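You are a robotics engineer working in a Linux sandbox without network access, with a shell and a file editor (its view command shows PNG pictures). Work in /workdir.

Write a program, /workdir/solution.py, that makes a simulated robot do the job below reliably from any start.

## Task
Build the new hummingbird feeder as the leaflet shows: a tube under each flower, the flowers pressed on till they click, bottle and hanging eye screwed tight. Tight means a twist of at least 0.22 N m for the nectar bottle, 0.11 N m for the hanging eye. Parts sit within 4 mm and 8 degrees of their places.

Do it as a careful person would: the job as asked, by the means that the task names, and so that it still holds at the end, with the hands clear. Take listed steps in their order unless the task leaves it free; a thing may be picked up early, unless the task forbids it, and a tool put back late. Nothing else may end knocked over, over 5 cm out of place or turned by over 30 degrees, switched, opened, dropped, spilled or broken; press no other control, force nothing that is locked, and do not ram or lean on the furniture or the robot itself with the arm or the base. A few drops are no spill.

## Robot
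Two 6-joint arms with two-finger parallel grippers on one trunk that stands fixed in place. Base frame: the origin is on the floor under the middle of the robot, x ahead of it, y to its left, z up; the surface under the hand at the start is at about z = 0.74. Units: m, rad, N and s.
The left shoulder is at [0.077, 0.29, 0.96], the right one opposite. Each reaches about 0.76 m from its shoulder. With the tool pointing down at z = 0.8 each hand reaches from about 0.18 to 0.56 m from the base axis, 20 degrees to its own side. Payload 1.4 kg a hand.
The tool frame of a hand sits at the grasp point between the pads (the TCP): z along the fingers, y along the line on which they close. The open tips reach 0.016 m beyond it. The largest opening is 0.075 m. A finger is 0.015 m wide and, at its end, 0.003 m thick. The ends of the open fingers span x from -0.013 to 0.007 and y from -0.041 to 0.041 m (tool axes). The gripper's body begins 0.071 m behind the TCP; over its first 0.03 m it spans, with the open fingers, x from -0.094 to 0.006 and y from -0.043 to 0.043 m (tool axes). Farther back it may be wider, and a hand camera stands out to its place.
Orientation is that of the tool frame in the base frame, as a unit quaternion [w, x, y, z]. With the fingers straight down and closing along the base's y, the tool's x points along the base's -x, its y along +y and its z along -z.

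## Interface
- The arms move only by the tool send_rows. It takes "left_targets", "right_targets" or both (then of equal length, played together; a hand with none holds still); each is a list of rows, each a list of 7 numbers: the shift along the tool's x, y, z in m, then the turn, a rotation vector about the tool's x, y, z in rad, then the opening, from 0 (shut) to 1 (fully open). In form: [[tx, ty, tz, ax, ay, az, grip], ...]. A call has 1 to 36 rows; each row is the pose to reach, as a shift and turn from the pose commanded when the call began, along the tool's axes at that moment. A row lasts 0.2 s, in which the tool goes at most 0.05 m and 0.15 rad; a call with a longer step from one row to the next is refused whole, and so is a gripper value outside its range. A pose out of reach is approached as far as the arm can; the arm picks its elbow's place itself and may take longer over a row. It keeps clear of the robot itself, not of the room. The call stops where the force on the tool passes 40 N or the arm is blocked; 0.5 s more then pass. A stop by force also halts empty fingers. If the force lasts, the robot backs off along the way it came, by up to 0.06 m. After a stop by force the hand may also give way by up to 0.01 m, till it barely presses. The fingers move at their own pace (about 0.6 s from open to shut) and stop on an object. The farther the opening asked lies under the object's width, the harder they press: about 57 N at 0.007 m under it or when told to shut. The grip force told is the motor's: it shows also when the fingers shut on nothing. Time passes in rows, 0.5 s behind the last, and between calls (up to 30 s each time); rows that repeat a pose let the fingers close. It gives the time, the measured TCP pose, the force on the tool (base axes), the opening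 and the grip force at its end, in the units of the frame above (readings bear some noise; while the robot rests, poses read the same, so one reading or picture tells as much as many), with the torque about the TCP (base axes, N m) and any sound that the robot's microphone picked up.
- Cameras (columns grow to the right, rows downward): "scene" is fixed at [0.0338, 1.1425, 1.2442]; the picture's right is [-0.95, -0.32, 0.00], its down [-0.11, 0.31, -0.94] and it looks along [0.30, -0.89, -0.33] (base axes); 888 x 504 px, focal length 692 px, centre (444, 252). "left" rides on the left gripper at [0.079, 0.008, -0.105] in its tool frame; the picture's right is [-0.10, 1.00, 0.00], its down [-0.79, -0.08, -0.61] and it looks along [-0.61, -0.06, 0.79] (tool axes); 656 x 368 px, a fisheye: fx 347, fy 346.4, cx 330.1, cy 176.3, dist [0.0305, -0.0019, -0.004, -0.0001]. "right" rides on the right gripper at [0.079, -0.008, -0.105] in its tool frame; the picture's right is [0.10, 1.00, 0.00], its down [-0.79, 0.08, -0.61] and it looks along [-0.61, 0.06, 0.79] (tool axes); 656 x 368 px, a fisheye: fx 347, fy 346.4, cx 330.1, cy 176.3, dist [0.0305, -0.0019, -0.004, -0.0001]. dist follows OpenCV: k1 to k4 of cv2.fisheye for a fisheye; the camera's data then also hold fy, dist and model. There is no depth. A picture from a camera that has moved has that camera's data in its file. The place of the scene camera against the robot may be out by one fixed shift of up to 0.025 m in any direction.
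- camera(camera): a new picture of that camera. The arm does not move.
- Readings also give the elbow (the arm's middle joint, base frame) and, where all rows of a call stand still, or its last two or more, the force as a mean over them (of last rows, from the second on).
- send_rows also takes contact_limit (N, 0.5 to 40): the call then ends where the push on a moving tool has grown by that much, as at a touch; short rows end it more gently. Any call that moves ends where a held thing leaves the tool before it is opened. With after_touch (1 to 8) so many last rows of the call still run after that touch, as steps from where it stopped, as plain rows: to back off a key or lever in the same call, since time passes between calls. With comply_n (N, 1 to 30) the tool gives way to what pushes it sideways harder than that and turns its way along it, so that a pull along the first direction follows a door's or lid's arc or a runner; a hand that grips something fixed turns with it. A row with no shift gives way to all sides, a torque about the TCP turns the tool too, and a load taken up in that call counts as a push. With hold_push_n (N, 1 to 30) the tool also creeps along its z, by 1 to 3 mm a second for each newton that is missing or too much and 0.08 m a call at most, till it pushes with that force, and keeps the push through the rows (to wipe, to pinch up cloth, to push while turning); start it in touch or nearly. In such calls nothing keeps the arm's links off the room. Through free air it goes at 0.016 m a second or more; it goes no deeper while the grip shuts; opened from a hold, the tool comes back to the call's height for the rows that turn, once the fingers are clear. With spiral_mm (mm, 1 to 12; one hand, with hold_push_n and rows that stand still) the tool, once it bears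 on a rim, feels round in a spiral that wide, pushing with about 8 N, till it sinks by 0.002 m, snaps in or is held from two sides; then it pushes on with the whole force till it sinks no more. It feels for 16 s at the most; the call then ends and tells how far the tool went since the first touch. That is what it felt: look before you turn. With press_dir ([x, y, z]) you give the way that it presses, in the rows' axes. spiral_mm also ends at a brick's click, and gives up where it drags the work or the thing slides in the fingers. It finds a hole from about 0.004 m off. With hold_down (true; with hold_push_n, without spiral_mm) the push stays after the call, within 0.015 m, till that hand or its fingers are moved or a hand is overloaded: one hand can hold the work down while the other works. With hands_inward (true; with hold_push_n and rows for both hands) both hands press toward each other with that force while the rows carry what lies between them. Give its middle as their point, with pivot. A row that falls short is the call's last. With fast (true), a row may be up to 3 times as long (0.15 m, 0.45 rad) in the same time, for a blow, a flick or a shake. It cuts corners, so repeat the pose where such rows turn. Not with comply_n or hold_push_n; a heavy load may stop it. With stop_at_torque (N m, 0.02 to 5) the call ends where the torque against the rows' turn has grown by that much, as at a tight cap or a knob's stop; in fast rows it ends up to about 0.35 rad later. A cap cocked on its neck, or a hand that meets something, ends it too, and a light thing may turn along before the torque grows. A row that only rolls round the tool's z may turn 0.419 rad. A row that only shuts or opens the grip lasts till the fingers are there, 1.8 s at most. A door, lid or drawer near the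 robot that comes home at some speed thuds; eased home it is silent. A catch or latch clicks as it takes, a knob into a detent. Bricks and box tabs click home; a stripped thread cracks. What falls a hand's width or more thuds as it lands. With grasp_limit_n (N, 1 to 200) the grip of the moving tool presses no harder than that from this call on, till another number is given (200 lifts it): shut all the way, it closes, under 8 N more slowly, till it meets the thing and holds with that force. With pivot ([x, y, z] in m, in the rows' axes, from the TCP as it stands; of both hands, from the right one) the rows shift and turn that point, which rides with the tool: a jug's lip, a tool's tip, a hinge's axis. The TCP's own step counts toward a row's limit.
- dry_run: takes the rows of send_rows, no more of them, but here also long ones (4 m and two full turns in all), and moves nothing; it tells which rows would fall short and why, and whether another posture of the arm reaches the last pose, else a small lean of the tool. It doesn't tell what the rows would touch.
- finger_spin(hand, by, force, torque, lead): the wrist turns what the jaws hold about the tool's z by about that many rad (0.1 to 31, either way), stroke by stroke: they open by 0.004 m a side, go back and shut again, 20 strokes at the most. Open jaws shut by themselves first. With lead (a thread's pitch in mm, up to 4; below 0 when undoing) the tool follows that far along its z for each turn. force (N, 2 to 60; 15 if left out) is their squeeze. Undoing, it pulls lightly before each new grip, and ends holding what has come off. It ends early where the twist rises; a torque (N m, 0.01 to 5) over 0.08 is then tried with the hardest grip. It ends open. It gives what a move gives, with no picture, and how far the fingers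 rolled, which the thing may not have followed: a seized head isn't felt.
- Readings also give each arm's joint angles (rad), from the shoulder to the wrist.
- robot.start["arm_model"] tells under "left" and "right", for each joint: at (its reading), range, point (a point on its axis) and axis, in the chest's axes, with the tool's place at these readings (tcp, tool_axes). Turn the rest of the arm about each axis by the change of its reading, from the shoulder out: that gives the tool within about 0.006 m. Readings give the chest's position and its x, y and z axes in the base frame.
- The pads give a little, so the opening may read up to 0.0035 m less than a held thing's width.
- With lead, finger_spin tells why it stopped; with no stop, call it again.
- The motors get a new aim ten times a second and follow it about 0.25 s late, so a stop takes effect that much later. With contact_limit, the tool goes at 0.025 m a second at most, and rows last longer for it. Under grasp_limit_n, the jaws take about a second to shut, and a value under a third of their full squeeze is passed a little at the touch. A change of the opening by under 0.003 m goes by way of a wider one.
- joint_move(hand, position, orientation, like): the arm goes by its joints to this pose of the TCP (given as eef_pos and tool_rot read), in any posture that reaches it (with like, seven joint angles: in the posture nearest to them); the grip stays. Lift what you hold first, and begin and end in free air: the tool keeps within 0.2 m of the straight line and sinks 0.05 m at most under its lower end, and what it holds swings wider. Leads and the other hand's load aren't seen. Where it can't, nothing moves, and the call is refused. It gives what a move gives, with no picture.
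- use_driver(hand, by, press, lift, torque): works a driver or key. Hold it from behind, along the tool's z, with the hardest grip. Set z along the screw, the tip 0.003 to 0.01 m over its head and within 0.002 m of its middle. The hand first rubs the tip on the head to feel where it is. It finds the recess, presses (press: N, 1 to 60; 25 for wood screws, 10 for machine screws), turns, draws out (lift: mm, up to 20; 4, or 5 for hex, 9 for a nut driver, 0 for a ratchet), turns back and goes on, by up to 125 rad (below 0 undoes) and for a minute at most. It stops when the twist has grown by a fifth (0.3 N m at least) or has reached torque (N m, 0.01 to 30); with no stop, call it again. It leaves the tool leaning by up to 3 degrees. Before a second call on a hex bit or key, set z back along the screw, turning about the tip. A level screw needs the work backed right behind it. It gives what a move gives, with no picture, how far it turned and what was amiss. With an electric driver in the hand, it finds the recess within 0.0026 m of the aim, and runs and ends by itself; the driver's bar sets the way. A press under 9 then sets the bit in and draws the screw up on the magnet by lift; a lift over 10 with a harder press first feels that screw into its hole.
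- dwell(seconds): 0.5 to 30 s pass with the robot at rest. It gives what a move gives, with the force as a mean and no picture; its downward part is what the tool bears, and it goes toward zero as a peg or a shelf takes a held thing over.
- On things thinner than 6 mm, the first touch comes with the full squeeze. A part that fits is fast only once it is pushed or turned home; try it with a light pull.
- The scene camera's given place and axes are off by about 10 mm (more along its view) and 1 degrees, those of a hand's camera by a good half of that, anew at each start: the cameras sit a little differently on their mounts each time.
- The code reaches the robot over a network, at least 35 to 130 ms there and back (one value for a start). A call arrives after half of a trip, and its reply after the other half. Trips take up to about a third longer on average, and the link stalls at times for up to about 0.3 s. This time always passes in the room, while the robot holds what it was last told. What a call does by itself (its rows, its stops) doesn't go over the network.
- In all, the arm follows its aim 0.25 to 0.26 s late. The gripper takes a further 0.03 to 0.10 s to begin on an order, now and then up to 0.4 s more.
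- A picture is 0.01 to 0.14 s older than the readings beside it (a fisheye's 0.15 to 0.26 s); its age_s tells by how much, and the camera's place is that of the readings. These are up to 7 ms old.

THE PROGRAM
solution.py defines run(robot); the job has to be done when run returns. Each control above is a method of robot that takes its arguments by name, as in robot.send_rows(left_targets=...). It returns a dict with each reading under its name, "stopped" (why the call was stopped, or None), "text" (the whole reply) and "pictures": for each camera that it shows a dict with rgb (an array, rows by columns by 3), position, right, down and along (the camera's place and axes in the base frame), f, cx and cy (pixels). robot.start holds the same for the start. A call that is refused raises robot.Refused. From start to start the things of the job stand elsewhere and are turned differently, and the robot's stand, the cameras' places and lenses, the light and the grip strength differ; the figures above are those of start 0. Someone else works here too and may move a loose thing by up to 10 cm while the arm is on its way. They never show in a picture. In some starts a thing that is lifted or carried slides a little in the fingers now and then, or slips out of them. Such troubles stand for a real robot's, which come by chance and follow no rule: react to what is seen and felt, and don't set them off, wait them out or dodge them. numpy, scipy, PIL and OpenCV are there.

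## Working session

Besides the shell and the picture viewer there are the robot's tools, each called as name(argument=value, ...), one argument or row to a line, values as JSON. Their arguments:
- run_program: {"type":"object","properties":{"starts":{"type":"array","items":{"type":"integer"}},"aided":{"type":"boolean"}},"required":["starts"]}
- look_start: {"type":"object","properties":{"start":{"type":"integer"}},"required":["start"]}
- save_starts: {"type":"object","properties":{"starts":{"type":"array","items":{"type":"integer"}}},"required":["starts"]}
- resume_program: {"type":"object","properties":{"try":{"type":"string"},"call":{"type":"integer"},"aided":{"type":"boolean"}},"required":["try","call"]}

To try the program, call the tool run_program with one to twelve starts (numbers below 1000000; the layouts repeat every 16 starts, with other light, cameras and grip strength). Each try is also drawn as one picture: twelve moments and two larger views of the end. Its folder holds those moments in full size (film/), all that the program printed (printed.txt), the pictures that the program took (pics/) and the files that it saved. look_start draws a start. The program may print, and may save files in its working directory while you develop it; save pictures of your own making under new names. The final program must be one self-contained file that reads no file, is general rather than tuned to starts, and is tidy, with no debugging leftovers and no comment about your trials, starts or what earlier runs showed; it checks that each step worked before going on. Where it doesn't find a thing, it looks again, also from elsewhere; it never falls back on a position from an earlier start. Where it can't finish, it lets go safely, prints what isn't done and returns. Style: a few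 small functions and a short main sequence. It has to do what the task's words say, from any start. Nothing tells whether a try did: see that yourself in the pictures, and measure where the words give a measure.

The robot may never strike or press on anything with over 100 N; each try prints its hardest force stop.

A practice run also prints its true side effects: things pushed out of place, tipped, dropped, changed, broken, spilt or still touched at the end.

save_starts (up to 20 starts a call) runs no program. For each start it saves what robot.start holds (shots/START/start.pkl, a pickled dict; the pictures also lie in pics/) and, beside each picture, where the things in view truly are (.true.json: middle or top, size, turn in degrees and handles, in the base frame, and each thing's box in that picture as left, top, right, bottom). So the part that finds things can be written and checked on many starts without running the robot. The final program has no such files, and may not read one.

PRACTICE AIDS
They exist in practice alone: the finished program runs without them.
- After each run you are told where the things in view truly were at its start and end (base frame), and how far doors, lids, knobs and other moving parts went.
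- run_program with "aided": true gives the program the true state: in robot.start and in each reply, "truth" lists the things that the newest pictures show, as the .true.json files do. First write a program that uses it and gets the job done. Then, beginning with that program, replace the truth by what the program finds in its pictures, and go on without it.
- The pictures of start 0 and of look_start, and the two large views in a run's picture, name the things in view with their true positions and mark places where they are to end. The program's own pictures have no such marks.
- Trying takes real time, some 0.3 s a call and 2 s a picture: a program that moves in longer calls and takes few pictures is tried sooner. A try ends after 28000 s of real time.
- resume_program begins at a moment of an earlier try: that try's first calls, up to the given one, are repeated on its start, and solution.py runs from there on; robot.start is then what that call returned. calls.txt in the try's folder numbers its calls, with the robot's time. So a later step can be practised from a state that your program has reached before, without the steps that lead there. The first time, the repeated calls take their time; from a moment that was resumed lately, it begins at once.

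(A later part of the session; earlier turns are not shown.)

```bash
cd /workdir && cat lib/p4_world.py
```

```text
# ---------------------------------------------------------------- what is where

# How many there are, the turn after which one looks the same (0: any), the tilts at which it can rest,
# and the patches by which it is spotted: colours, height on its axis and size in mm.
Kind = namedtuple('Kind', 'count period tilts patches')
KINDS = {
    'basin': Kind(1, 2 * pi / 5, (0,), [((WHITE,), 22, 150)]),
    'cover': Kind(1, 2 * pi / 5, (0,), [((RED,), 5, 115)]),
    'bottle': Kind(1, 0, (0, pi / 2, 1.2, 0.85), [((GLASS,), 60, 60), ((RED,), 99, 26), ((RED,), 6, 22)]),
    'moat': Kind(1, 0, (0, pi, 1.41), [((BLUE, NAVY), 13, 47)]),
    'ring': Kind(1, 0, (0,), [((BLACK,), 3, 26)]),
    'perch': Kind(5, pi, (0, 1.54), [((GREEN,), 33, 25)]),
    'rack': Kind(2, pi, (0,), [((WOOD, GREEN), 12, 110)]),
    'board': Kind(1, pi, (0,), [((WOOD,), 6, 95)]),
    'flower': Kind(5, 2 * pi / 5, (0, pi, 1.3), [((YELLOW,), 12, 26)]),
    'eye': Kind(1, pi, (0, 1.72), [((BRASS, YELLOW), 20, 20)]),
    'tube': Kind(5, 0, (0, 1.43, pi), [((WHITE,), 19, 16)]),
}
WOODEN = ('rack', 'board')
CELL, MAP_CORNER, MAP_CELLS = 0.005, np.array([0.1, -0.8]), (170, 320)
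MAP_POINTS = np.dstack([np.indices(MAP_CELLS).transpose(1, 2, 0) * CELL + MAP_CORNER, np.full(MAP_CELLS, TABLE_Z)])

# Spreads of a pose: shifts in mm, then turns in mrad.
STANDING, FALLEN = (3, 3, 0.1, 3, 3, 50), (3, 3, 2, 90, 90, 70)
IN_HAND, SEATED = (2, 2, 2, 40, 60, 40), (1.5, 1.5, 2, 20, 20, 30)
OFFSETS, PLAY = np.array([12, 15, 22, 40, 30, 45]) * MM, np.array([4, 3, 3, 5, 6, 6]) * MM
# In the middle of its workspace the tool's position reads about right, whatever the joints' offsets.
Q_MIDDLE = np.array([0, 0.3, 1.8, 1.05, 0, 0])
MIDDLE = {side: forward(side, Q_MIDDLE)[:3, 3] for side in SHOULDER}


def adjoint(origin, R=np.eye(3)):
    """Takes a shift and a turn about the origin, in the axes R, to a twist about the base's origin."""
    return np.block([[R, skew(origin) @ R], [0 * R, R]])


def spread(sigmas, pivot=(0, 0, 0)):
    root = adjoint(pivot) * np.array(sigmas) * MM
    return root @ root.T


def twisted(T, twist):
    return pose(T[:3, 3] + twist[:3] + np.cross(twist[3:], T[:3, 3]), rot(twist[3:]) @ T[:3, :3])


def tipped(kind, tilt, yaw):
    """The turn of a part that has tipped over toward a heading; a flower then lies on two petals and the eye flat."""
    return turn(z=yaw) @ turn(y=tilt) @ turn(z={'flower': pi / 5, 'eye': pi / 2}.get(kind, 0))


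def resting(kind, R, xy, floor=TABLE_Z):
    """The pose of a part that is turned by R and rests with its middle over xy."""
    return at(*(xy - R[:2, :3] @ MESH[kind].middle), floor - apply(R, MESH[kind].corners)[:, 2].min()) @ R


class Body:
    """A rigid thing whose pose on its parent (the table, a hand or the basin) is estimated."""

    def __init__(self, world, kind, parent, T, sigmas, doubt=1.0):
        self.world, self.kind, self.mesh = world, kind, MESH.get(kind)
        self.cells = world.enrol(self, 6)
        self.seen, self.missed, self.quality, self.credit, self.fast = False, False, 0.0, 0, False
        self.put(parent, T, sigmas, doubt)

    def put(self, parent, T, sigmas, doubt=1.0, pivot=None):
        """Set the pose anew; sigmas tell how far a nudge may move it, doubt how much of that it is off now."""
        self.parent, self.T = parent, T.copy()
        middle = T[:3, :3] @ self.mesh.middle if self.mesh else np.zeros(3)
        self.nudge = spread(sigmas, middle if pivot is None else pivot - T[:3, 3])
        if self.kind in KINDS and not KINDS[self.kind].period:
            spin = np.r_[0, 0, 0, T[:3, 2]]
            across = np.eye(6) - np.outer(spin, spin)
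            self.nudge = across @ self.nudge @ across
            x, y, _ = T[1, :3] if parent else np.cross([0, 0, 1], T[:3, 2]) @ T[:3, :3]
            self.T = T @ turn(z=np.arctan2(-x, y))
        self.world.P[self.cells] = self.world.P[:, self.cells] = 0
        self.loosen(doubt)

    def loosen(self, share):
        self.world.P[np.ix_(self.cells, self.cells)] += self.nudge * share ** 2

    def pose(self):
        return self.parent.pose() @ self.T if self.parent else self.T.copy()

    def middle(self):
        return apply(self.pose(), [self.mesh.middle])[0]

    def dots(self):
        return apply(self.pose(), self.mesh.dots)

    def motion(self):
        """The body's twist for each error in the estimate."""
        A = self.parent.motion() if self.parent else np.zeros((6, len(self.world.P)))
        A[:, self.cells] = adjoint(self.pose()[:3, 3], self.pose()[:3, :3] @ self.T[:3, :3].T)
        return A

    def correct(self, change):
        self.T = pose(self.T[:3, 3] + change[:3], rot(change[3:]) @ self.T[:3, :3])


class Hand:
    """Where a tool truly is: the joint readings plus their estimated offsets and play."""

    def __init__(self, world, side, q, offsets, mount):
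        self.world, self.side, self.q = world, side, q
        self.cells, self.error = world.enrol(self, 15), np.r_[offsets, np.zeros(9)]
        world.P[self.cells, self.cells] = np.r_[OFFSETS, PLAY, [0.003] * 3] ** 2
        self.camera = Body(world, 'camera', self, mount, (6, 4, 6, 8, 8, 8))
        self.parts = [Body(world, kind, self, np.eye(4), np.zeros(6)) for kind in ('finger', 'thumb', 'palm')]
        self.setbacks = []
        self.moved(q, FULL_OPENING)

    def read(self, reply):
        self.moved(read_joints(reply, self.side), reply[self.side + '_width'])

    def moved(self, q, width):
        travel, play, P = abs(q - self.q), self.cells[6:12], self.world.P
        kept = np.exp(-travel * [12, 1, 1, 6, 12, 12] - 0.3 * travel.sum() - 0.01)
        P[play] *= kept[:, None]
        P[:, play] *= kept
        P[play, play] += (1 - kept ** 2) * PLAY ** 2
        self.q, self.width = q, width
        self.correct(np.r_[np.zeros(6), self.error[6:12] * (kept - 1), np.zeros(3)])
        for finger, sign in zip(self.parts, (1, -1)):
            finger.put(self, at(y=sign * self.width / 2), (0.3, 1.5, 0.3, 10, 2, 2), 0.3)

    def pose(self):
        return self.T

    def true_pose(self, q):
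        return at(*self.shift) @ forward(self.side, q + self.error[:6] + self.error[6:12])

    def joints_for(self, T):
        return inverse(self.side, at(*-self.shift) @ T) - self.error[:6] - self.error[6:12]

    def motion(self):
        J, A = jacobian(self.side, self.q + self.error[:6], -self.shift), np.zeros((6, len(self.world.P)))
        A[:, self.cells] = np.c_[J, J, np.eye(6, 3)]
        A[:3, self.cells[:6]] -= jacobian(self.side, Q_MIDDLE + self.error[:6], MIDDLE[self.side] - self.shift)[:3]
        return A

    def correct(self, change):
        self.error += change
        self.shift = self.error[12:] + MIDDLE[self.side] - forward(self.side, Q_MIDDLE + self.error[:6])[:3, 3]
        self.T = self.true_pose(self.q)


class World:
    """One Kalman filter over both arms' errors and every thing's pose, fed by outlines in the pictures."""

    def __init__(self, start):
        self.reset([(side, read_joints(start, side), np.zeros(6), MOUNT[side]) for side in SHOULDER])

    def start_over(self):
        """Forget everything, but begin from what has been learnt of the arms."""
        self.reset([(side, hand.q, hand.error[:6], hand.camera.T) for side, hand in self.hands.items()])

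    def reset(self, hands):
        self.P, self.members, self.bare = np.zeros((280, 280)), [], np.zeros(MAP_CELLS, np.uint8)
        self.leeway = 0.0
        self.hands = {hand[0]: Hand(self, *hand) for hand in hands}

    def enrol(self, member, size):
        cells = np.setdiff1d(np.arange(len(self.P)), [cell for other in self.members for cell in other.cells])[:size]
        self.members.append(member)
        return cells

    def forget(self, body):
        self.members = [member for member in self.members if member is not body]

    def things(self, *kinds):
        return [body for body in self.members if isinstance(body, Body) and body.kind in (kinds or KINDS)]

    def observe(self, hand, picture, search=()):
        """Correct the estimate by a picture; also look in it for missing things of the kinds in search."""
        self.track(picture, hand, hand.parts[:2])
        for body in self.things():
            body.seen = body.missed = False
        self.track(picture, hand, [body for body in self.in_view(hand) if body.kind in KINDS])
        if search:
            for body in self.things(*search):
                self.reconsider(picture, hand, body)
            for kind in search:
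                self.discover(picture, hand, kind)
            self.map_table(picture, hand)

    def in_view(self, hand):
        view, shown = inv(hand.camera.pose()), []
        for body in self.things():
            if in_frame(project(apply(view @ body.pose(), body.mesh.corners))).any():
                shown.append(body)
        return shown + hand.parts

    def scene(self, hand, bodies):
        view = inv(hand.camera.pose())
        return [(body.mesh, view @ body.pose()) for body in bodies]

    def track(self, picture, hand, bodies):
        if not bodies:
            return
        others = [body for body in self.in_view(hand) if body not in bodies]
        found = zip(bodies, contours(self.scene(hand, bodies), self.scene(hand, others)))
        for body, contour in sorted(found, key=lambda pair: -len(pair[1].points) * pair[0].mesh.radius):
            if len(contour.points) >= 12:
                self.follow(picture, hand, body, contour)

    def follow(self, picture, hand, body, contour):
        """Fit one body; if it clearly lies farther off than the estimate allows, it has been nudged."""
        A = body.motion() - hand.camera.motion()
        expected, own = A @ self.P @ A.T, A[:, body.cells]
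        match = picture.match(contour, body.pose(), hand.camera.pose(), expected + own @ body.nudge @ own.T)
        nudged = np.linalg.solve(np.eye(6) + match.weight @ expected, match.weight @ match.twist) @ match.twist > 25
        body.quality, body.seen = match.quality, match.quality > (0.58 if nudged else 0.43 if body.credit else 0.52)
        body.missed = not body.seen and len(contour.points) >= 30
        if body.seen:
            body.loosen(1.0 if nudged else 0.04)
            if not body.credit and not body.parent:
                free = body.cells[[0, 1, 2, 5]]
                self.P[free, free] += [0.1, 0.1, 1e-4 * (body.kind in ('bottle', 'eye')), 0.1 * (body.nudge[5, 5] > 1e-4)]
            body.credit = min(body.credit + (len(contour.points) >= 20), 2) or 1
            self.absorb(A, match.weight, match.pull)
        elif body.kind in KINDS:
            points = apply(inv(hand.camera.pose()) @ body.pose(), contour.points)
            gone = picture.belief(project(points) - 2 * contour.normals, contour.outside, contour.inside).mean() > 0.3
            if (gone and norm(points[0]) < 0.33 + 3 * body.mesh.radius) or body.credit < 2:
                body.credit = max(body.credit - 1, 0)
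            if not body.credit and not body.parent and not body.fast:
                self.forget(body)
        return match

    def absorb(self, A, weight, pull):
        PA = self.P @ A.T
        gain = PA @ inv(np.eye(len(A)) + weight @ A @ PA)
        self.P -= gain @ weight @ PA.T
        self.P = (self.P + self.P.T) / 2
        for member in self.members:
            member.correct(gain[member.cells] @ pull)

    def touch(self, body, host, gap):
        """Correct the estimate by a contact that was felt where it had a gap under the body's foot."""
        A = inv(adjoint(body.pose()[:3, 3]))[2:3] @ (body.motion() - host.motion())
        weight = np.array([[0.0006 ** -2]])
        self.absorb(A, weight, -gap * weight[0])

    def riders(self, parent):
        return [body for body in self.things() if body.parent is parent]

    def blobs(self, picture, hand, kind):
        """Viewing rays to the kind's patches that no known thing explains, each with the patch's height."""
        camera, unexplained = hand.camera.pose(), np.ones(SIZE[::-1], np.uint8)
        for body in self.in_view(hand):
            for _, rings in PIECES[body.kind] if (body.kind in WOODEN) == (kind in WOODEN) else ():
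                pixels = project(apply(inv(camera) @ body.pose(), rings.reshape(-1, 3) * MM))
                hull = cv2.convexHull(pixels.round().astype(np.int32))
                cv2.polylines(cv2.fillConvexPoly(unexplained, hull, 0), [hull], True, 0, 3)
        for colours, height, size in KINDS[kind].patches:
            tried = []
            for odds in (0.3, 3):
                mask = cv2.morphologyEx(picture.mask(colours, odds) & unexplained, cv2.MORPH_OPEN, np.ones((2, 2)))
                _, _, stats, centres = cv2.connectedComponentsWithStats(cv2.morphologyEx(mask, cv2.MORPH_CLOSE, np.ones((3, 3))))
                for area, ray in zip(stats[1:, 4], pixel_rays(centres[1:]) @ camera[:3, :3].T):
                    distance = (TABLE_Z + min(height, 50) * MM - camera[2, 3]) / min(ray[2], -1e-3)
                    x, y, _ = camera[:3, 3] + ray * distance
                    fits = 0.55 < np.sqrt(area) * distance / FOCAL[0] / (size * MM) < 1.6
                    if fits and area > 50 and 0.13 < x < 0.85 and abs(y) < 0.75 and all(norm(ray - r) > 0.01 for r in tried):
                        tried.append(ray)
                        yield ray, height * MM

    def floor_under(self, kind, tilt, xy):
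        if kind == 'perch' and tilt < 0.1:
            return TABLE_Z + 0.004
        for other in self.things('cover') + self.things('basin', *WOODEN) if MESH[kind].radius < 0.04 else ():
            top, (x, y, _) = other.mesh.corners.max(0), apply(inv(other.pose()), [[*xy, TABLE_Z]])[0]
            if other.kind in WOODEN and abs(x) < top[0] and abs(y) < top[1]:
                return TABLE_Z + top[2]
            if other.kind not in WOODEN and np.hypot(x, y) < 0.075:
                return other.pose()[2, 3] + 0.004
        return TABLE_Z

    def rest_on_ray(self, kind, R, eye, ray, height):
        """The pose, turned by R, that rests on what is under it and has the point at this height of its axis on the ray."""
        floor, T = TABLE_Z, resting(kind, R, 0, 0)
        point = apply(T, [[0, 0, height]])[0]
        for _ in range(2):
            xy = (eye + ray * (floor + point[2] - eye[2]) / ray[2] - point)[:2]
            floor = self.floor_under(kind, lean(T), xy)
        return at(*xy, floor) @ T

    def guesses(self, picture, camera, kind, tilt, ray, height):
        period = KINDS[kind].period if tilt in (0, pi) else 2 * pi
        yaws = np.arange(0, period - 0.01, pi / 10) if period else [0]
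        poses = np.array([self.rest_on_ray(kind, tipped(kind, tilt, yaw), camera[:3, 3], ray, height) for yaw in yaws])
        likeness = picture.likeness(MESH[kind], inv(camera) @ poses)
        return [poses[k] for k in np.argsort(-likeness)[:4] if likeness[k] > 0.3]

    def best_fit(self, picture, hand, mesh, poses, sigmas, gone=()):
        """Fit rough guesses to the picture, keep refining the best, and give its quality and pose."""
        camera, others = hand.camera.pose(), ()
        A = inv(adjoint(poses[0][:3, 3])) @ hand.camera.motion()
        sigmas = np.hypot(sigmas, np.sqrt(np.diag(A @ self.P @ A.T)) / MM)
        for scale, keep in ((1.0, 3), (0.5, 1), (0.25, 1)):
            fits = []
            for T in poses:
                contour, = contours([(mesh, inv(camera) @ T)], others)
                if len(contour.points) >= 16 and norm(contour.normals.mean(0)) < 0.5:
                    middle = apply(T, [mesh.middle])[0]
                    doubt = spread([3 + 200 * mesh.radius] * 2 + [1, *sigmas[3:5], 200], middle)
                    doubt[:3, :3] += np.outer(*[unit(middle - camera[:3, 3]) * sigmas[2] * MM] * 2)
                    match = picture.match(contour, T, camera, doubt * scale ** 2)
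                    fits.append((match.strict_quality, twisted(T, match.twist)))
            fits = sorted(fits, key=lambda fit: -fit[0])[:keep]
            if not fits or fits[0][0] < 0.25:
                return 0, None
            poses, others = [T for _, T in fits], self.scene(hand, [body for body in self.in_view(hand) if body not in gone])
        return fits[0]

    def discover(self, picture, hand, kind):
        for ray, height in self.blobs(picture, hand, kind) if self.lacks(kind) else ():
            T, tilt = self.identify(picture, hand, kind, ray, height, 0.55) if self.lacks(kind) else (None, 0)
            if T is not None:
                self.admit(picture, hand, kind, T, tilt)

    def identify(self, picture, hand, kind, ray, height, least, gone=()):
        """The best resting pose of a kind on a ray and its tilt, if it fits that well; from afar, standing is given more credit."""
        best, camera = (least, None, 0), hand.camera.pose()
        for tilt in KINDS[kind].tilts:
            poses = self.guesses(picture, camera, kind, tilt, ray, height) if best[0] < 0.85 else []
            if poses:
                quality, T = self.best_fit(picture, hand, MESH[kind], poses, FALLEN if tilt % pi else STANDING, gone)
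                handicap = max(0.08, 0.008 * norm((poses[0] - camera)[:3, 3]) / MESH[kind].radius) * bool(tilt)
                best = max(best, (quality - handicap, T, tilt), key=lambda fit: fit[0])
        return best[1:]

    def reconsider(self, picture, hand, body):
        """From some sides a fallen part looks like a standing one: replace it if it fits better the other way."""
        if body.seen and not body.parent and len(KINDS[body.kind].tilts) > 1 and body.quality < 0.7 + 0.2 * (lean(body.T) > 0.5):
            ray = body.middle() - hand.camera.pose()[:3, 3]
            T, tilt = self.identify(picture, hand, body.kind, ray, body.mesh.middle[2], body.quality, [body])
            if T is not None and abs(tilt - lean(body.T)) > 0.5:
                body.credit = 0
                self.forget(body)
                self.admit(picture, hand, body.kind, T, tilt)

    def relocate(self, picture, hand, basin):
        """Look for a basin that has been moved, with all that it carries, around where it was."""
        riders, steps, view = self.riders(basin), np.arange(-0.12, 0.121, 0.01), inv(hand.camera.pose())
        top = next((body for body in riders if body.kind == 'cover'), basin)
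        poses = np.array([at(x, y) @ top.pose() for x, y in product(steps, steps)])
        guess = poses[picture.likeness(top.mesh, view @ poses).argmax()]
        poses = [guess @ turn(z=yaw) for yaw in np.linspace(-0.5, 0.5, 5)]
        quality, T = self.best_fit(picture, hand, top.mesh, poses, STANDING, [basin] + riders)
        if quality > 0.5:
            yaw = heading(basin.T) + wrap(heading(T) - heading(guess), 2 * pi / 5)
            poses = at(*T[:2, 3], TABLE_Z) @ turn(z=yaw) @ FIVE
            likeness = sum((picture.likeness(body.mesh, view @ poses @ body.T) for body in riders), 0.2 * np.eye(5)[0])
            basin.put(None, poses[likeness.argmax()], STANDING)
            basin.credit = 0
            self.track(picture, hand, [basin] + riders)

    def refit(self, picture, hand, body):
        """Look for a held part that has slid or swung in the fingers."""
        poses = [hand.T @ at(*PADS) @ turn(y=angle) @ at(*-PADS) @ body.T for angle in np.linspace(-1.2, 1.2, 9)]
        quality, T = self.best_fit(picture, hand, body.mesh, poses, FALLEN, [body])
        if quality > 0.45:
            body.put(hand, inv(hand.T) @ T, IN_HAND, 1.0, PADS)
            self.track(picture, hand, [body])

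    def probe(self, picture, hand, kind, parent, T):
        """Admit a missing part if the picture clearly shows one at this pose."""
        if self.lacks(kind) and self.vacant(kind, T):
            body = Body(self, kind, parent, inv(parent.pose()) @ T, SEATED)
            self.track(picture, hand, [body])
            if body.quality < 0.7:
                self.forget(body)

    def vacant(self, kind, T):
        return all(norm((other.pose() - T)[:3, 3]) > 0.013 for other in self.things(kind))

    def lacks(self, kind):
        return len(self.things(kind)) < KINDS[kind].count

    def admit(self, picture, hand, kind, T, tilt):
        middle, eye = apply(T, [MESH[kind].middle])[0], hand.camera.pose()[:3, 3]
        R = pose(R=T[:3, :3]) if tilt % pi else turn(z=heading(T @ turn(y=-tilt))) @ turn(y=tilt)
        T = self.rest_on_ray(kind, R, eye, middle - eye, MESH[kind].middle[2])
        if self.vacant(kind, T):
            self.track(picture, hand, [Body(self, kind, None, T, FALLEN if tilt % pi else STANDING)])

    def map_table(self, picture, hand):
        """Mark the places where the bare table shows."""
        pixels = project(apply(inv(hand.camera.pose()), MAP_POINTS)).astype('f')
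        table = cv2.erode(picture.mask([TABLE], 1), np.ones((3, 3)))
        self.bare |= cv2.morphologyEx(cv2.remap(table, pixels, None, cv2.INTER_NEAREST), cv2.MORPH_OPEN, np.ones((3, 3)))
```

```bash
cd /workdir && cat lib/p5_plan.py lib/p6_arm.py
```

```text
# ---------------------------------------------------------------- planning

ALL_ROUND = np.arange(24) * pi / 12
TILTS = np.radians([*range(-49, 50, 7), 52, 54.5, 56.5])
# The lowest corners of the camera and the palm.
BODY_CORNERS = np.array([(x, y * sign, z) for sign in (1, -1)
                         for x, y, z in ((106, 20, -124), (90, 20, -103), (-94, 43, -68), (6, 43, -68))]) * MM
# The robot's own plate and shoulders.
ROBOT = np.array([*product((0.09, 0.12, 0.15), np.arange(-0.45, 0.46, 0.01), (0.81, 0.835, 0.86)),
                  *[(x + dx, y + dy, z) for x, y, _ in SHOULDER.values()
                    for dx, dy in arc(0.068) for z in np.arange(0.87, 1.1, 0.02)]])

# How a part is held: the height on its axis, the directions in which the pads may close,
# its width there (mm), and a cost for a hold that is only second best.
HOLDS = {
    'basin': [(57, ALL_ROUND, 18, 0)],
    'cover': [(14.5, ALL_ROUND, 37.6, 0)],
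    'tube': [(27, ALL_ROUND, 14.3, 0)],
    'flower': [(14, np.arange(10) * pi / 5, 30, 0), (14, (np.arange(10) + 0.5) * pi / 5, 31, 0.5)],
    'perch': [(37, (pi / 2, -pi / 2), 56, 0), (36, (0, pi), 7.7, 3)],
    'ring': [(3, ALL_ROUND, 35.5, 0)],
    'bottle': [(72, ALL_ROUND, 56, 0)],
    'moat': [(21, ALL_ROUND, 51.5, 0)],
    'eye': [(26, (pi / 2, -pi / 2), 5, 0), (26, (0, pi), 28, 0.25)],
}
Grasp = namedtuple('Grasp', 'T width tilt cost')
Goals = namedtuple('Goals', 'poses costs depth')
Plan = namedtuple('Plan', 'cost body side grasp opening goals')
# The tool's pose about the point that it holds, for each tilt.
APPROACHES = np.array([turn(y=-tilt) @ DOWN @ at(0.001 - 0.003 * np.sin(tilt), 0, -PADS[2]) for tilt in TILTS])


def unknown_dots(world):
    """A steep hill over every large place far back where neither bare table nor a known thing has shown."""
    unknown = cv2.morphologyEx(1 - world.bare, cv2.MORPH_CLOSE, np.ones((5, 5))) & (1 - footprints(world.things(), 0.02))
    unknown = cv2.morphologyEx(unknown, cv2.MORPH_OPEN, np.ones((11, 11)))
    unknown[(MAP_POINTS[..., 0] < 0.5) | (abs(MAP_POINTS[..., 1]) > 0.52)] = 0
    height = cv2.distanceTransform(unknown, cv2.DIST_L2, 3) * CELL * 3
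    return (MAP_POINTS + height[..., None] * [0, 0, 1])[(height > 0) & (height < 0.3)][::3]


def footprints(bodies, margin):
    taken = np.zeros(MAP_CELLS, np.uint8)
    for body in bodies:
        cells = ((body.dots()[:, :2] - MAP_CORNER) / CELL).round().astype(int)
        taken[tuple(np.clip(cells, 0, np.array(MAP_CELLS) - 1).T)] = 1
    return (cv2.distanceTransform(1 - taken, cv2.DIST_L2, 3) * CELL <= margin).astype(np.uint8)


def obstacles(world, moving=None):
    """Dots on everything but what the hands hold, the thing that is to be moved and what rides on it."""
    fixed = [body for body in world.things()
             if not isinstance(body.parent, Hand) and not (moving and moving in (body, body.parent))]
    return np.vstack([ROBOT, unknown_dots(world), *[body.dots() for body in fixed]]).astype('f', order='F')


def tip_corners(opening):
    return np.array([(x, y * (opening / 2 + 0.003), 0.016) for x, y in product((0.006, -0.005), (1, -1))])


def seen_from(T, dots):
    return T[:3, :3].T.astype('f') @ dots.T - (T[:3, 3] @ T[:3, :3]).astype('f')[:, None]


def hand_gap(T, opening, dots):
    """The gap between the dots and the fingers, palm and camera of a hand at T, as far as it matters."""
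    x, y, z = seen_from(T, dots)
    near = (abs(y) < 0.09) & (z < 0.04) & (z - x < 0.055) & ((x < 0.035) | (z < -0.07))
    x, y, z = x[near], abs(y[near]), z[near]
    outer = opening / 2 + np.maximum(0.0057 - 0.17 * z, 0.0035 - 0.375 * z)
    fingers = x - 0.006, z - 0.016, -0.06 - z, 0.7 * (z - x - 0.021), opening / 2 - 0.01 - y, y - outer
    palm = x - 0.009, -0.1 - x, z + 0.06, -0.25 - z, y - 0.053
    camera = x - 0.108, -x, z + 0.1, -0.17 - z, 0.79 * x + 0.61 * z - 0.01, y - 0.028
    return min(reduce(np.maximum, sides).min(initial=0.04) for sides in (fingers, palm, camera))


def load_gap(T, mesh, dots):
    x, y, z = seen_from(T, dots)
    return np.max([np.hypot(x, y) - mesh.girth, -z, z - 2 * mesh.middle[2]], 0).min()


def clearance(hand, T, opening, dots, load=None):
    """The gap between a hand at T, with its load, and the dots, the table and the zone that the robot keeps out of."""
    gaps = [hand_gap(T, opening, dots) + hand.world.leeway, apply(T, BODY_CORNERS)[:, 2].min() - TABLE_Z,
            12 * (apply(T, tip_corners(opening))[:, 2].min() - TABLE_Z + 0.001)]
    if T[0, 3] < 0.33 and slack(hand.joints_for(T)) > 0:
        gaps.append(hand_gap(forward(hand.side, hand.joints_for(T)), opening, ROBOT) - 0.016)
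    if load:
        gaps.append(load_gap(T @ load.T, load.mesh, dots))
    return min(gaps)


def crowding(gap):
    return np.inf if gap < 0.001 else 3 * max(1 - gap / 0.012, 0) ** 2


def grasps(kind, T, shortfalls=(0,)):
    """Tool poses that hold a part at pose T, or fall a little short of its middle; the pads close as level as the floor demands."""
    floor = max(apply(T, MESH[kind].corners)[:, 2].min(), TABLE_Z)
    for (height, directions, width, cost), short in product(HOLDS[kind], shortfalls):
        point, width = apply(T, [[0, 0, height * MM]])[0], width * MM
        slope = np.clip((point[2] - floor - 0.008) / (width / 2 + 0.012), 0.2, 0.55)
        for x, y, z in np.c_[np.cos(directions), np.sin(directions)] @ T[:3, :2].T:
            if abs(z) < slope and short < 0.007 + 0.17 * width:
                steep = TILTS > (0.7 if short else -pi)
                tools = at(*point) @ turn(z=np.arctan2(-x, y)) @ at(x=-short) @ turn(x=np.arcsin(z)) @ APPROACHES[steep]
                tools[:, 2, 3] += np.maximum(floor + 0.001 - apply(tools, tip_corners(width + 0.012))[..., 2].min(1), 0)
                yield from (Grasp(tool, width, tilt, cost + 2 * abs(z) + 150 * short) for tool, tilt in zip(tools, TILTS[steep]))


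def backed_off(T, distance):
    return at(*unit([0, 0, 1] - T[:3, 2]) * distance) @ T


def shoulder_distance(xy):
    return min(norm(xy - shoulder[:2]) for shoulder in SHOULDER.values())


def strain(hand, T):
    """A cost that grows near the arm's limits and is endless beyond them."""
    q = hand.joints_for(T)
    cost = 0.1 * q[..., 5] ** 2 + np.maximum(0.3 - slack(q), 0) * 2 + np.interp(q[..., 2], (0.42, 0.7, 0.9), (3, 0.3, 0))
    return np.where((slack(q) > 0.06) & (q[..., 2] > 0.42), cost, np.inf)


def distrust(hand, T):
    """A cost near the poses in which things have gone wrong."""
    scale = np.array([0.6, 0.6, 0.6, 0.06])
    return sum(1.2 * np.exp(-(((T - setback) / scale) ** 2).sum((-1, -2))) for setback in hand.setbacks)


def awkwardness(hand, T, depth=0):
    """The cost of working at a pose; it grows with the tool's tilt, most where a part must be seen to go into a seat that deep."""
    tilt = np.arctan2(-T[..., 2, 0], -T[..., 2, 2])
    view = (tilt - 0.15) ** 2 + 6 * bool(depth) * np.maximum(abs(tilt) - 0.65, 0)
    low, high = strain(hand, T), strain(hand, at(z=depth + 0.005 if depth else 0.02) @ T)
    return (np.maximum(low, high) if depth else low + np.minimum(0.2 * high, 1)) + view + distrust(hand, T)


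def cheapest(plans):
    return min(filter(None, plans), key=lambda plan: plan[0], default=None)


def easiest_place(hand, places, costs, width, dots, limit=np.inf):
    """The cost and index of the best of some tool poses at which to let go, if it is under the limit."""
    best = limit, None
    for k in np.argsort(costs)[:40]:
        if costs[k] < best[0] - 0.05:
            gap = clearance(hand, at(z=0.007) @ places[k], width + 0.01, dots)
            best = cheapest([best, (costs[k] + crowding(2 * gap), k)])
    return best


def easiest_goal(world, hand, body, goals):
    """The index of the goal to which the hand best takes what it holds, or None."""
    places = goals.poses @ inv(body.T)
    costs = awkwardness(hand, places, goals.depth) + goals.costs
    return easiest_place(hand, places, costs, hand.width, obstacles(world, body))[1]


def approach(hand, grasp, dots):
    """The cost of getting the fingers round a part among its neighbours, and the best opening for it."""
    best = np.inf, None
    for spare, risk in ((0.019, 0), (0.013, 0.6), (0.009, 2), (0.006, 4)):
        if risk < best[0]:
            gap = clearance(hand, grasp.T, grasp.width + spare, dots)
            best = cheapest([best, (crowding(gap) + risk, grasp.width + spare)])
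            if gap < -spare / 2:
                break
    if best[1] is None:
        return best
    return best[0] + max(crowding(clearance(hand, backed_off(grasp.T, way), best[1], dots)) for way in (0.02, 0.045)), best[1]


def plan_transfer(world, body, start, goals, dots):
    """The easiest arm and grasp for moving a part from a pose to one of the goals."""
    far = shoulder_distance(start[:2, 3]) > 0.62 and not goals.depth
    best, options = Plan(np.inf, *[None] * 5), list(grasps(body.kind, start, (0, 0.006, 0.011) if far else (0,)))
    picks = np.reshape([grasp.T for grasp in options], (-1, 4, 4))
    for hand in world.hands.values() if len(picks) and len(goals.poses) else ():
        costs = awkwardness(hand, picks) + [grasp.cost for grasp in options]
        usable = np.flatnonzero(costs < best.cost)
        places = goals.poses @ inv(start) @ picks[usable, None]
        costs = costs[usable, None] + awkwardness(hand, places, goals.depth) + goals.costs
        for tried, k in enumerate(np.argsort(costs.min(1))):
            if costs[k].min() + 0.02 * tried >= best.cost:
                break
            grasp = options[usable[k]]
            tight, opening = approach(hand, grasp, dots)
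            cost, goal = easiest_place(hand, places[k], costs[k] + tight, grasp.width, dots, best.cost)
            if goal is not None:
                best = Plan(cost, body, hand.side, grasp, opening, goals)
    return best if best.body else None


def free_spots(world, body, centre, count):
    """Places on the bare table with room around them for the body, the nearest to a point first."""
    others = [other for other in world.things() if body not in (other, other.parent)]
    table = cv2.morphologyEx(world.bare | footprints(world.things(), 0.02), cv2.MORPH_CLOSE, np.ones((7, 7)))
    room = cv2.distanceTransform(table, cv2.DIST_L2, 3) * CELL > max(0.75 * body.mesh.girth, 0.07)
    points, spots = MAP_POINTS[room & (footprints(others, max(body.mesh.radius + 0.015, 0.05)) == 0)][:, :2], []
    while len(points) and len(spots) < count:
        spots.append(points[norm(points - centre, axis=1).argmin()])
        points = points[norm(points - spots[-1], axis=1) > 0.08]
    return spots


def table_stops(world, body, centre):
    """Poses in which the part could be left on free places near a point; slim parts stand badly."""
    tilts = (0, pi / 2) if len(KINDS[body.kind].tilts) > 1 else (0,)
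    spins = FIVE if lean(body.pose()) > 2.5 else FIVE[:1]
    stops = [(resting(body.kind, tipped(body.kind, tilt, yaw) @ spin, spot),
              2 * norm(spot - centre) + 4 * (body.kind in ('tube', 'perch') and not tilt))
             for spot, tilt, yaw, spin in product(free_spots(world, body, centre, 8 - len(spins)), tilts, ALL_ROUND[::2], spins)]
    if not stops:
        raise Hopeless('there is no room on the table')
    return Goals(*map(np.array, zip(*stops)), 0)


def within_grasp(world, body):
    return bool(plan_transfer(world, body, body.pose(), Goals(body.pose()[None], 0, 0), obstacles(world, body)))


def plan_relay(world, body, goals):
    """The first move of the easiest way to a goal that leads over one or two stops on the table."""
    dots, start = obstacles(world, body), body.pose()
    stops = table_stops(world, body, np.array([0.42, np.clip(start[1, 3], -0.2, 0.2)]))
    for _ in range(2 * within_grasp(world, body)):
        onward = [plan_transfer(world, body, stop, goals, dots) for stop in stops.poses]
        useful = [k for k, plan in enumerate(onward) if plan]
        goals = Goals(stops.poses[useful], stops.costs[useful] + [1 + onward[k].cost for k in useful], 0)
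        plan = plan_transfer(world, body, start, goals, dots)
        if plan or not useful:
            return plan
    return None


def turned_about(axis, T, angles):
    """The pose T turned clockwise about the vertical through a point, by each of the angles."""
    return np.array([at(*axis) @ turn(z=-angle) @ at(*-axis) for angle in angles]) @ T


def sweep(hand, axis, T):
    """How far a hand at T can turn clockwise about the vertical through a point, up to half a turn."""
    angles = np.linspace(0, 3.1, 32)
    return angles[max(np.cumprod(strain(hand, turned_about(axis, T, angles)) < 0.7).sum() - 1, 0)]


def plan_stroke(world, body):
    """The arm and grasp with which a part on its thread can be turned farthest."""
    plans, axis = [], body.pose()[:3, 3]
    for hand, grasp in product(world.hands.values(), grasps(body.kind, upright(body.pose()))):
        if 0.1 < grasp.tilt < 0.8 and strain(hand, grasp.T) < 0.8 and strain(hand, backed_off(grasp.T, 0.02)) < np.inf:
            cost = 2 * abs(grasp.tilt - 0.24) + grasp.cost + 3 * norm((hand.T - grasp.T)[:3, 3]) + distrust(hand, grasp.T)
            plans.append(Plan(cost - sweep(hand, axis, grasp.T), body, hand.side, grasp, max(grasp.width, 0.028) + 0.019, None))
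    return cheapest(plans)


def stretched(hand, T, most=0.5):
    """Joint angles for a pose, with the tool leant outward about its tip by as much as reach demands."""
    axis = np.cross([0, 0, 1], unit((SHOULDER[hand.side] - T[:3, 3]) * [1, 1, 0]))
    for tilt in np.arange(0, most, 0.02):
        q = hand.joints_for(pose(T[:3, 3], rot(axis * tilt) @ T[:3, :3]))
        if slack(q) > 0.025 and q[2] > 0.38:
            return q
    return np.full(6, np.nan)


def straight(hand, start, end, step):
    """Joint angles along the straight way between two tool poses."""
    shift, spin = end[:3, 3] - start[:3, 3], rotvec(end @ inv(start))
    shares = np.linspace(0, 1, int(max(norm(shift) / step, norm(spin) / 0.09)) + 2)[1:]
    return np.array([stretched(hand, pose(start[:3, 3] + shift * s, rot(spin * s) @ start[:3, :3])) for s in shares])


def raised(hand, T, height):
    """Joint angles for the pose lifted to a height, and drawn in toward the shoulder if reach demands."""
    inward = unit((SHOULDER[hand.side] - T[:3, 3]) * [1, 1, 0])
    for draw in np.arange(0, 0.45, 0.01):
        q = stretched(hand, at(*inward[:2] * draw, max(height - T[2, 3], 0)) @ T, min(0.05 + 5 * draw, 0.8))
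        if slack(q) > 0 and q[2] > min(0.38 + 6 * (height - T[2, 3]), 0.7):
            break
    return q


def paced(corners):
    """Joint angles a row apart along straight ways between the corners; a stretched arm goes more slowly."""
    path = [corners[0]]
    for corner in corners[1:]:
        rows = 2
        while rows > 1:
            step = 0.085 * np.clip((path[-1][2] - 0.15) / 0.75, 0.4, 1)
            rows = int(abs((corner - path[-1]) * [1.3, 1.3, 1, 1, 1, 0.7]).max() / step) + 1
            path.append(path[-1] + (corner - path[-1]) / rows)


def plan_route(world, hand, end, opening, load):
    """The lowest way up, across and down that keeps the hand and its load well clear of everything."""
    dots, best = obstacles(world, load), (-np.inf, None)
    ends = [(T[:3, 3], clearance(hand, T, opening, dots, load)) for T in (hand.T, end)]
    for height in min(hand.T[2, 3], end[2, 3]) + np.arange(0, 0.3, 0.025):
        corners = [hand.q, raised(hand, hand.T, height), raised(hand, end, height), stretched(hand, end)]
        if np.isnan(corners).any():
            continue
        path = paced(corners)
        margin = min(clearance(hand, T, opening, dots, load)
                     - min(0.02, *[gap + 0.15 * norm(T[:3, 3] - p) - 0.003 for p, gap in ends])
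                     for T in map(hand.true_pose, path))
        best = max(best, (margin, path), key=lambda pair: pair[0])
        if margin > 0:
            break
    return best[1]
# ---------------------------------------------------------------- moving an arm

STIFFNESS = np.array([80, 80, 80, 40, 10, 10])
SAG = np.array([0, -5, -3.3, -1, 0, 0]) * MM
# Dying swings of the wrist, in units of its joints' friction.
SHAKE = np.linspace([0, 0, 0, 2.3, 2.8, 2.8], [0, 0, 0, 0.9, 0.9, 0.9], 9) * (-1) ** np.arange(9)[:, None]


def friction(q):
    """How far each joint trails its command."""
    return np.array([8, 16 + 17 * abs(np.sin(q[1])), 15.4, 16, 14.3, 14.7]) * MM


class Arm:
    """Moves one hand to true poses, leading each joint by as much as its friction holds it back."""

    def __init__(self, robot, world, side):
        self.robot, self.world, self.side = robot, world, side
        self.command, self.opening = self.hand.q, FULL_OPENING
        self.sag, self.heard = SAG.copy(), ''

    @property
    def hand(self):
        return self.world.hands[self.side]

    @property
    def load(self):
        return next(iter(self.world.riders(self.hand)), None)

    def rows_to(self, commands):
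        """Take up to a call's worth of joint commands off the list; steps that are too long for a row are split."""
        path = [self.command]
        while commands and len(path) <= 36 and abs(path[-1] - path[0])[[0, 4, 5]].sum() < 2.7:
            step, change = inv(forward(self.side, path[-1])) @ forward(self.side, commands[0]), commands[0] - path[-1]
            rows = int(max(norm(step[:3, 3]) / 0.045, norm(rotvec(step)) / 0.14, abs(change).max() / 0.2)) + 1
            path.append(commands.pop(0) if rows == 1 else path[-1] + change / rows)
        return path[1:]

    def send(self, commands, opening=None, **options):
        """Play joint commands as rows; a new opening applies from half way on."""
        commands = list(np.clip(commands, Q_LOW + [0, 0, 0.3, 0.01, 0.01, 0.01], Q_HIGH - 0.01))
        openings = [self.opening] * (len(commands) // 2)
        self.opening = self.opening if opening is None else min(opening, FULL_OPENING)
        while commands:
            path = self.rows_to(commands)
            steps = [inv(forward(self.side, self.command)) @ forward(self.side, q) for q in path]
            rows = [np.r_[T[:3, 3], rotvec(T), (openings.pop() if openings else self.opening) / FULL_OPENING].tolist() for T in steps]
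            reply = self.robot.send_rows(**{self.side + '_targets': rows}, **options)
            self.hand.read(reply)
            self.command = self.hand.q if reply['stopped'] else path[-1]
            self.heard += str(reply.get('heard', ''))
            if reply['stopped'] or 'out of reach' in reply['text']:
                self.rest()
            if reply['stopped'] and 'torque' not in reply['stopped']:
                raise Mishap(reply['stopped'])
            if reply['stopped']:
                break
        return reply

    def rest(self):
        """Command outright the pose that the hand is in; rows count from the command, so errors in it would add up."""
        q = np.clip(self.hand.q + self.sag, Q_LOW + 0.01, Q_HIGH - 0.01)
        T = forward(self.side, q)
        orientation = np.roll(Rotation.from_matrix(T[:3, :3]).as_quat(), 1)
        with suppress(self.robot.Refused):
            self.hand.read(self.robot.joint_move(hand=self.side, position=T[:3, 3].tolist(), orientation=orientation.tolist()))
            self.command = q

    def follow(self, path, hold=2, relax=True, push=0.0, twist=0.0, **options):
        """Go along joint angles, while the load bears down with a push (N) and clockwise with a twist (N m)."""
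        if path is None or np.isnan(path).any():
            raise Mishap('there is no way to that pose')
        path = np.vstack([self.hand.q, path])
        lead, commands = np.zeros(6), []
        for before, q in zip(path, path[1:]):
            lead = np.clip(lead + (q - before) / 0.0015, -1, 1)
            commands.append(q + self.sag + lead * friction(q) + self.effort(q, push, twist) * (not relax))
        end = path[-1] + self.sag + self.effort(path[-1], push, twist)
        return self.send(commands + [end + lead * friction(end)] * hold + [end] * relax, **options)

    def effort(self, q, push, twist):
        """How far the command must lie beyond the joints for such a push and twist."""
        q = q + self.hand.error[:6]
        foot = forward(self.side, q) @ (self.load.T if self.load else at(z=0.016))
        return -np.array([0, 0, push, 0, 0, twist]) @ jacobian(self.side, q, foot[:3, 3]) / STIFFNESS

    def move(self, T, step=0.01, **options):
        return self.follow(straight(self.hand, self.hand.T, T, step), **options)

    def rise(self, height):
        self.move(self.hand.true_pose(raised(self.hand, self.hand.T, self.hand.T[2, 3] + height)), 0.005)

    def travel(self, T, opening=None):
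        route = plan_route(self.world, self.hand, T, max(opening or 0, self.hand.width), self.load)
        self.follow(route, opening=opening)
        self.rest()

    def turn(self, axis, angle, **options):
        angles = np.linspace(0, angle, int(angle / 0.1) + 2)[1:]
        return self.follow(self.hand.joints_for(turned_about(axis, self.hand.T, angles)), relax=False, **options)

    def swing(self, T):
        """Turn the wrist to a pose nearby, while the fingertips keep to the straight way."""
        ends = self.hand.q, self.hand.joints_for(T)
        steps = int(abs(ends[1] - ends[0]).max() / 0.12) + 2
        poses = np.array([self.hand.true_pose(q) for q in np.linspace(*ends, steps)])
        poses[:, :3, 3] = np.linspace(self.hand.T[:3, 3], T[:3, 3], steps)
        self.follow([stretched(self.hand, T) for T in poses[1:]])

    def error(self, T, point):
        """The shift of a point of the tool, and the turn, that would bring the hand to T."""
        return (apply(T, [point]) - apply(self.hand.T, [point]))[0], rotvec(T @ inv(self.hand.T))

    def settle(self, T, point, across, height):
        """Bring a point of the tool to where it is at T: by the whole arm, then by the wrist alone."""
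        for attempt in range(4):
            shift, spin = self.error(T, point)
            if abs(shift[2]) < height * (1 + attempt / 4) and norm(shift[:2]) < 0.004 and norm(spin[:2]) < 0.035:
                break
            self.move(T)
            self.sag += 0.25 * np.clip(self.command - self.sag - self.hand.q, -0.01, 0.01) * [0, 1, 1, 1, 0, 0]
        for attempt in range(2):
            shift, spin = self.error(T, point)
            if norm(shift[:2]) > across * (1 + attempt / 2) or abs(spin[2]) > 0.015 + 10 * across:
                self.shake(T, point, 0.6 * across / height)

    def shake(self, T, point, level=0.0):
        """Shake the wrist free of its friction, so that a point of the tool comes to rest over where it is at T, or level with it too."""
        q, (shift, spin) = self.hand.q, self.error(T, point)
        J = jacobian(self.side, q + self.hand.error[:6], apply(self.hand.T, [point])[0] - self.hand.shift)
        weights = np.array([1, 1, level, 0, 0, 0.1])
        change = np.clip(np.linalg.pinv(J[:, 3:] * weights[:, None]) @ (np.r_[shift, spin] * weights), -0.05, 0.05)
        middle = np.r_[self.command[:3], (q + self.sag)[3:] + change - 0.002]
        self.send([*(middle + SHAKE * friction(q)), middle])

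    def grip(self, opening):
        self.opening = min(opening, FULL_OPENING)
        self.send([self.command] * 2)

    def look(self, search=()):
        picture = Picture(self.robot.camera(camera=self.side)['pictures'][self.side]['rgb'])
        self.world.observe(self.hand, picture, search)
        return picture
```

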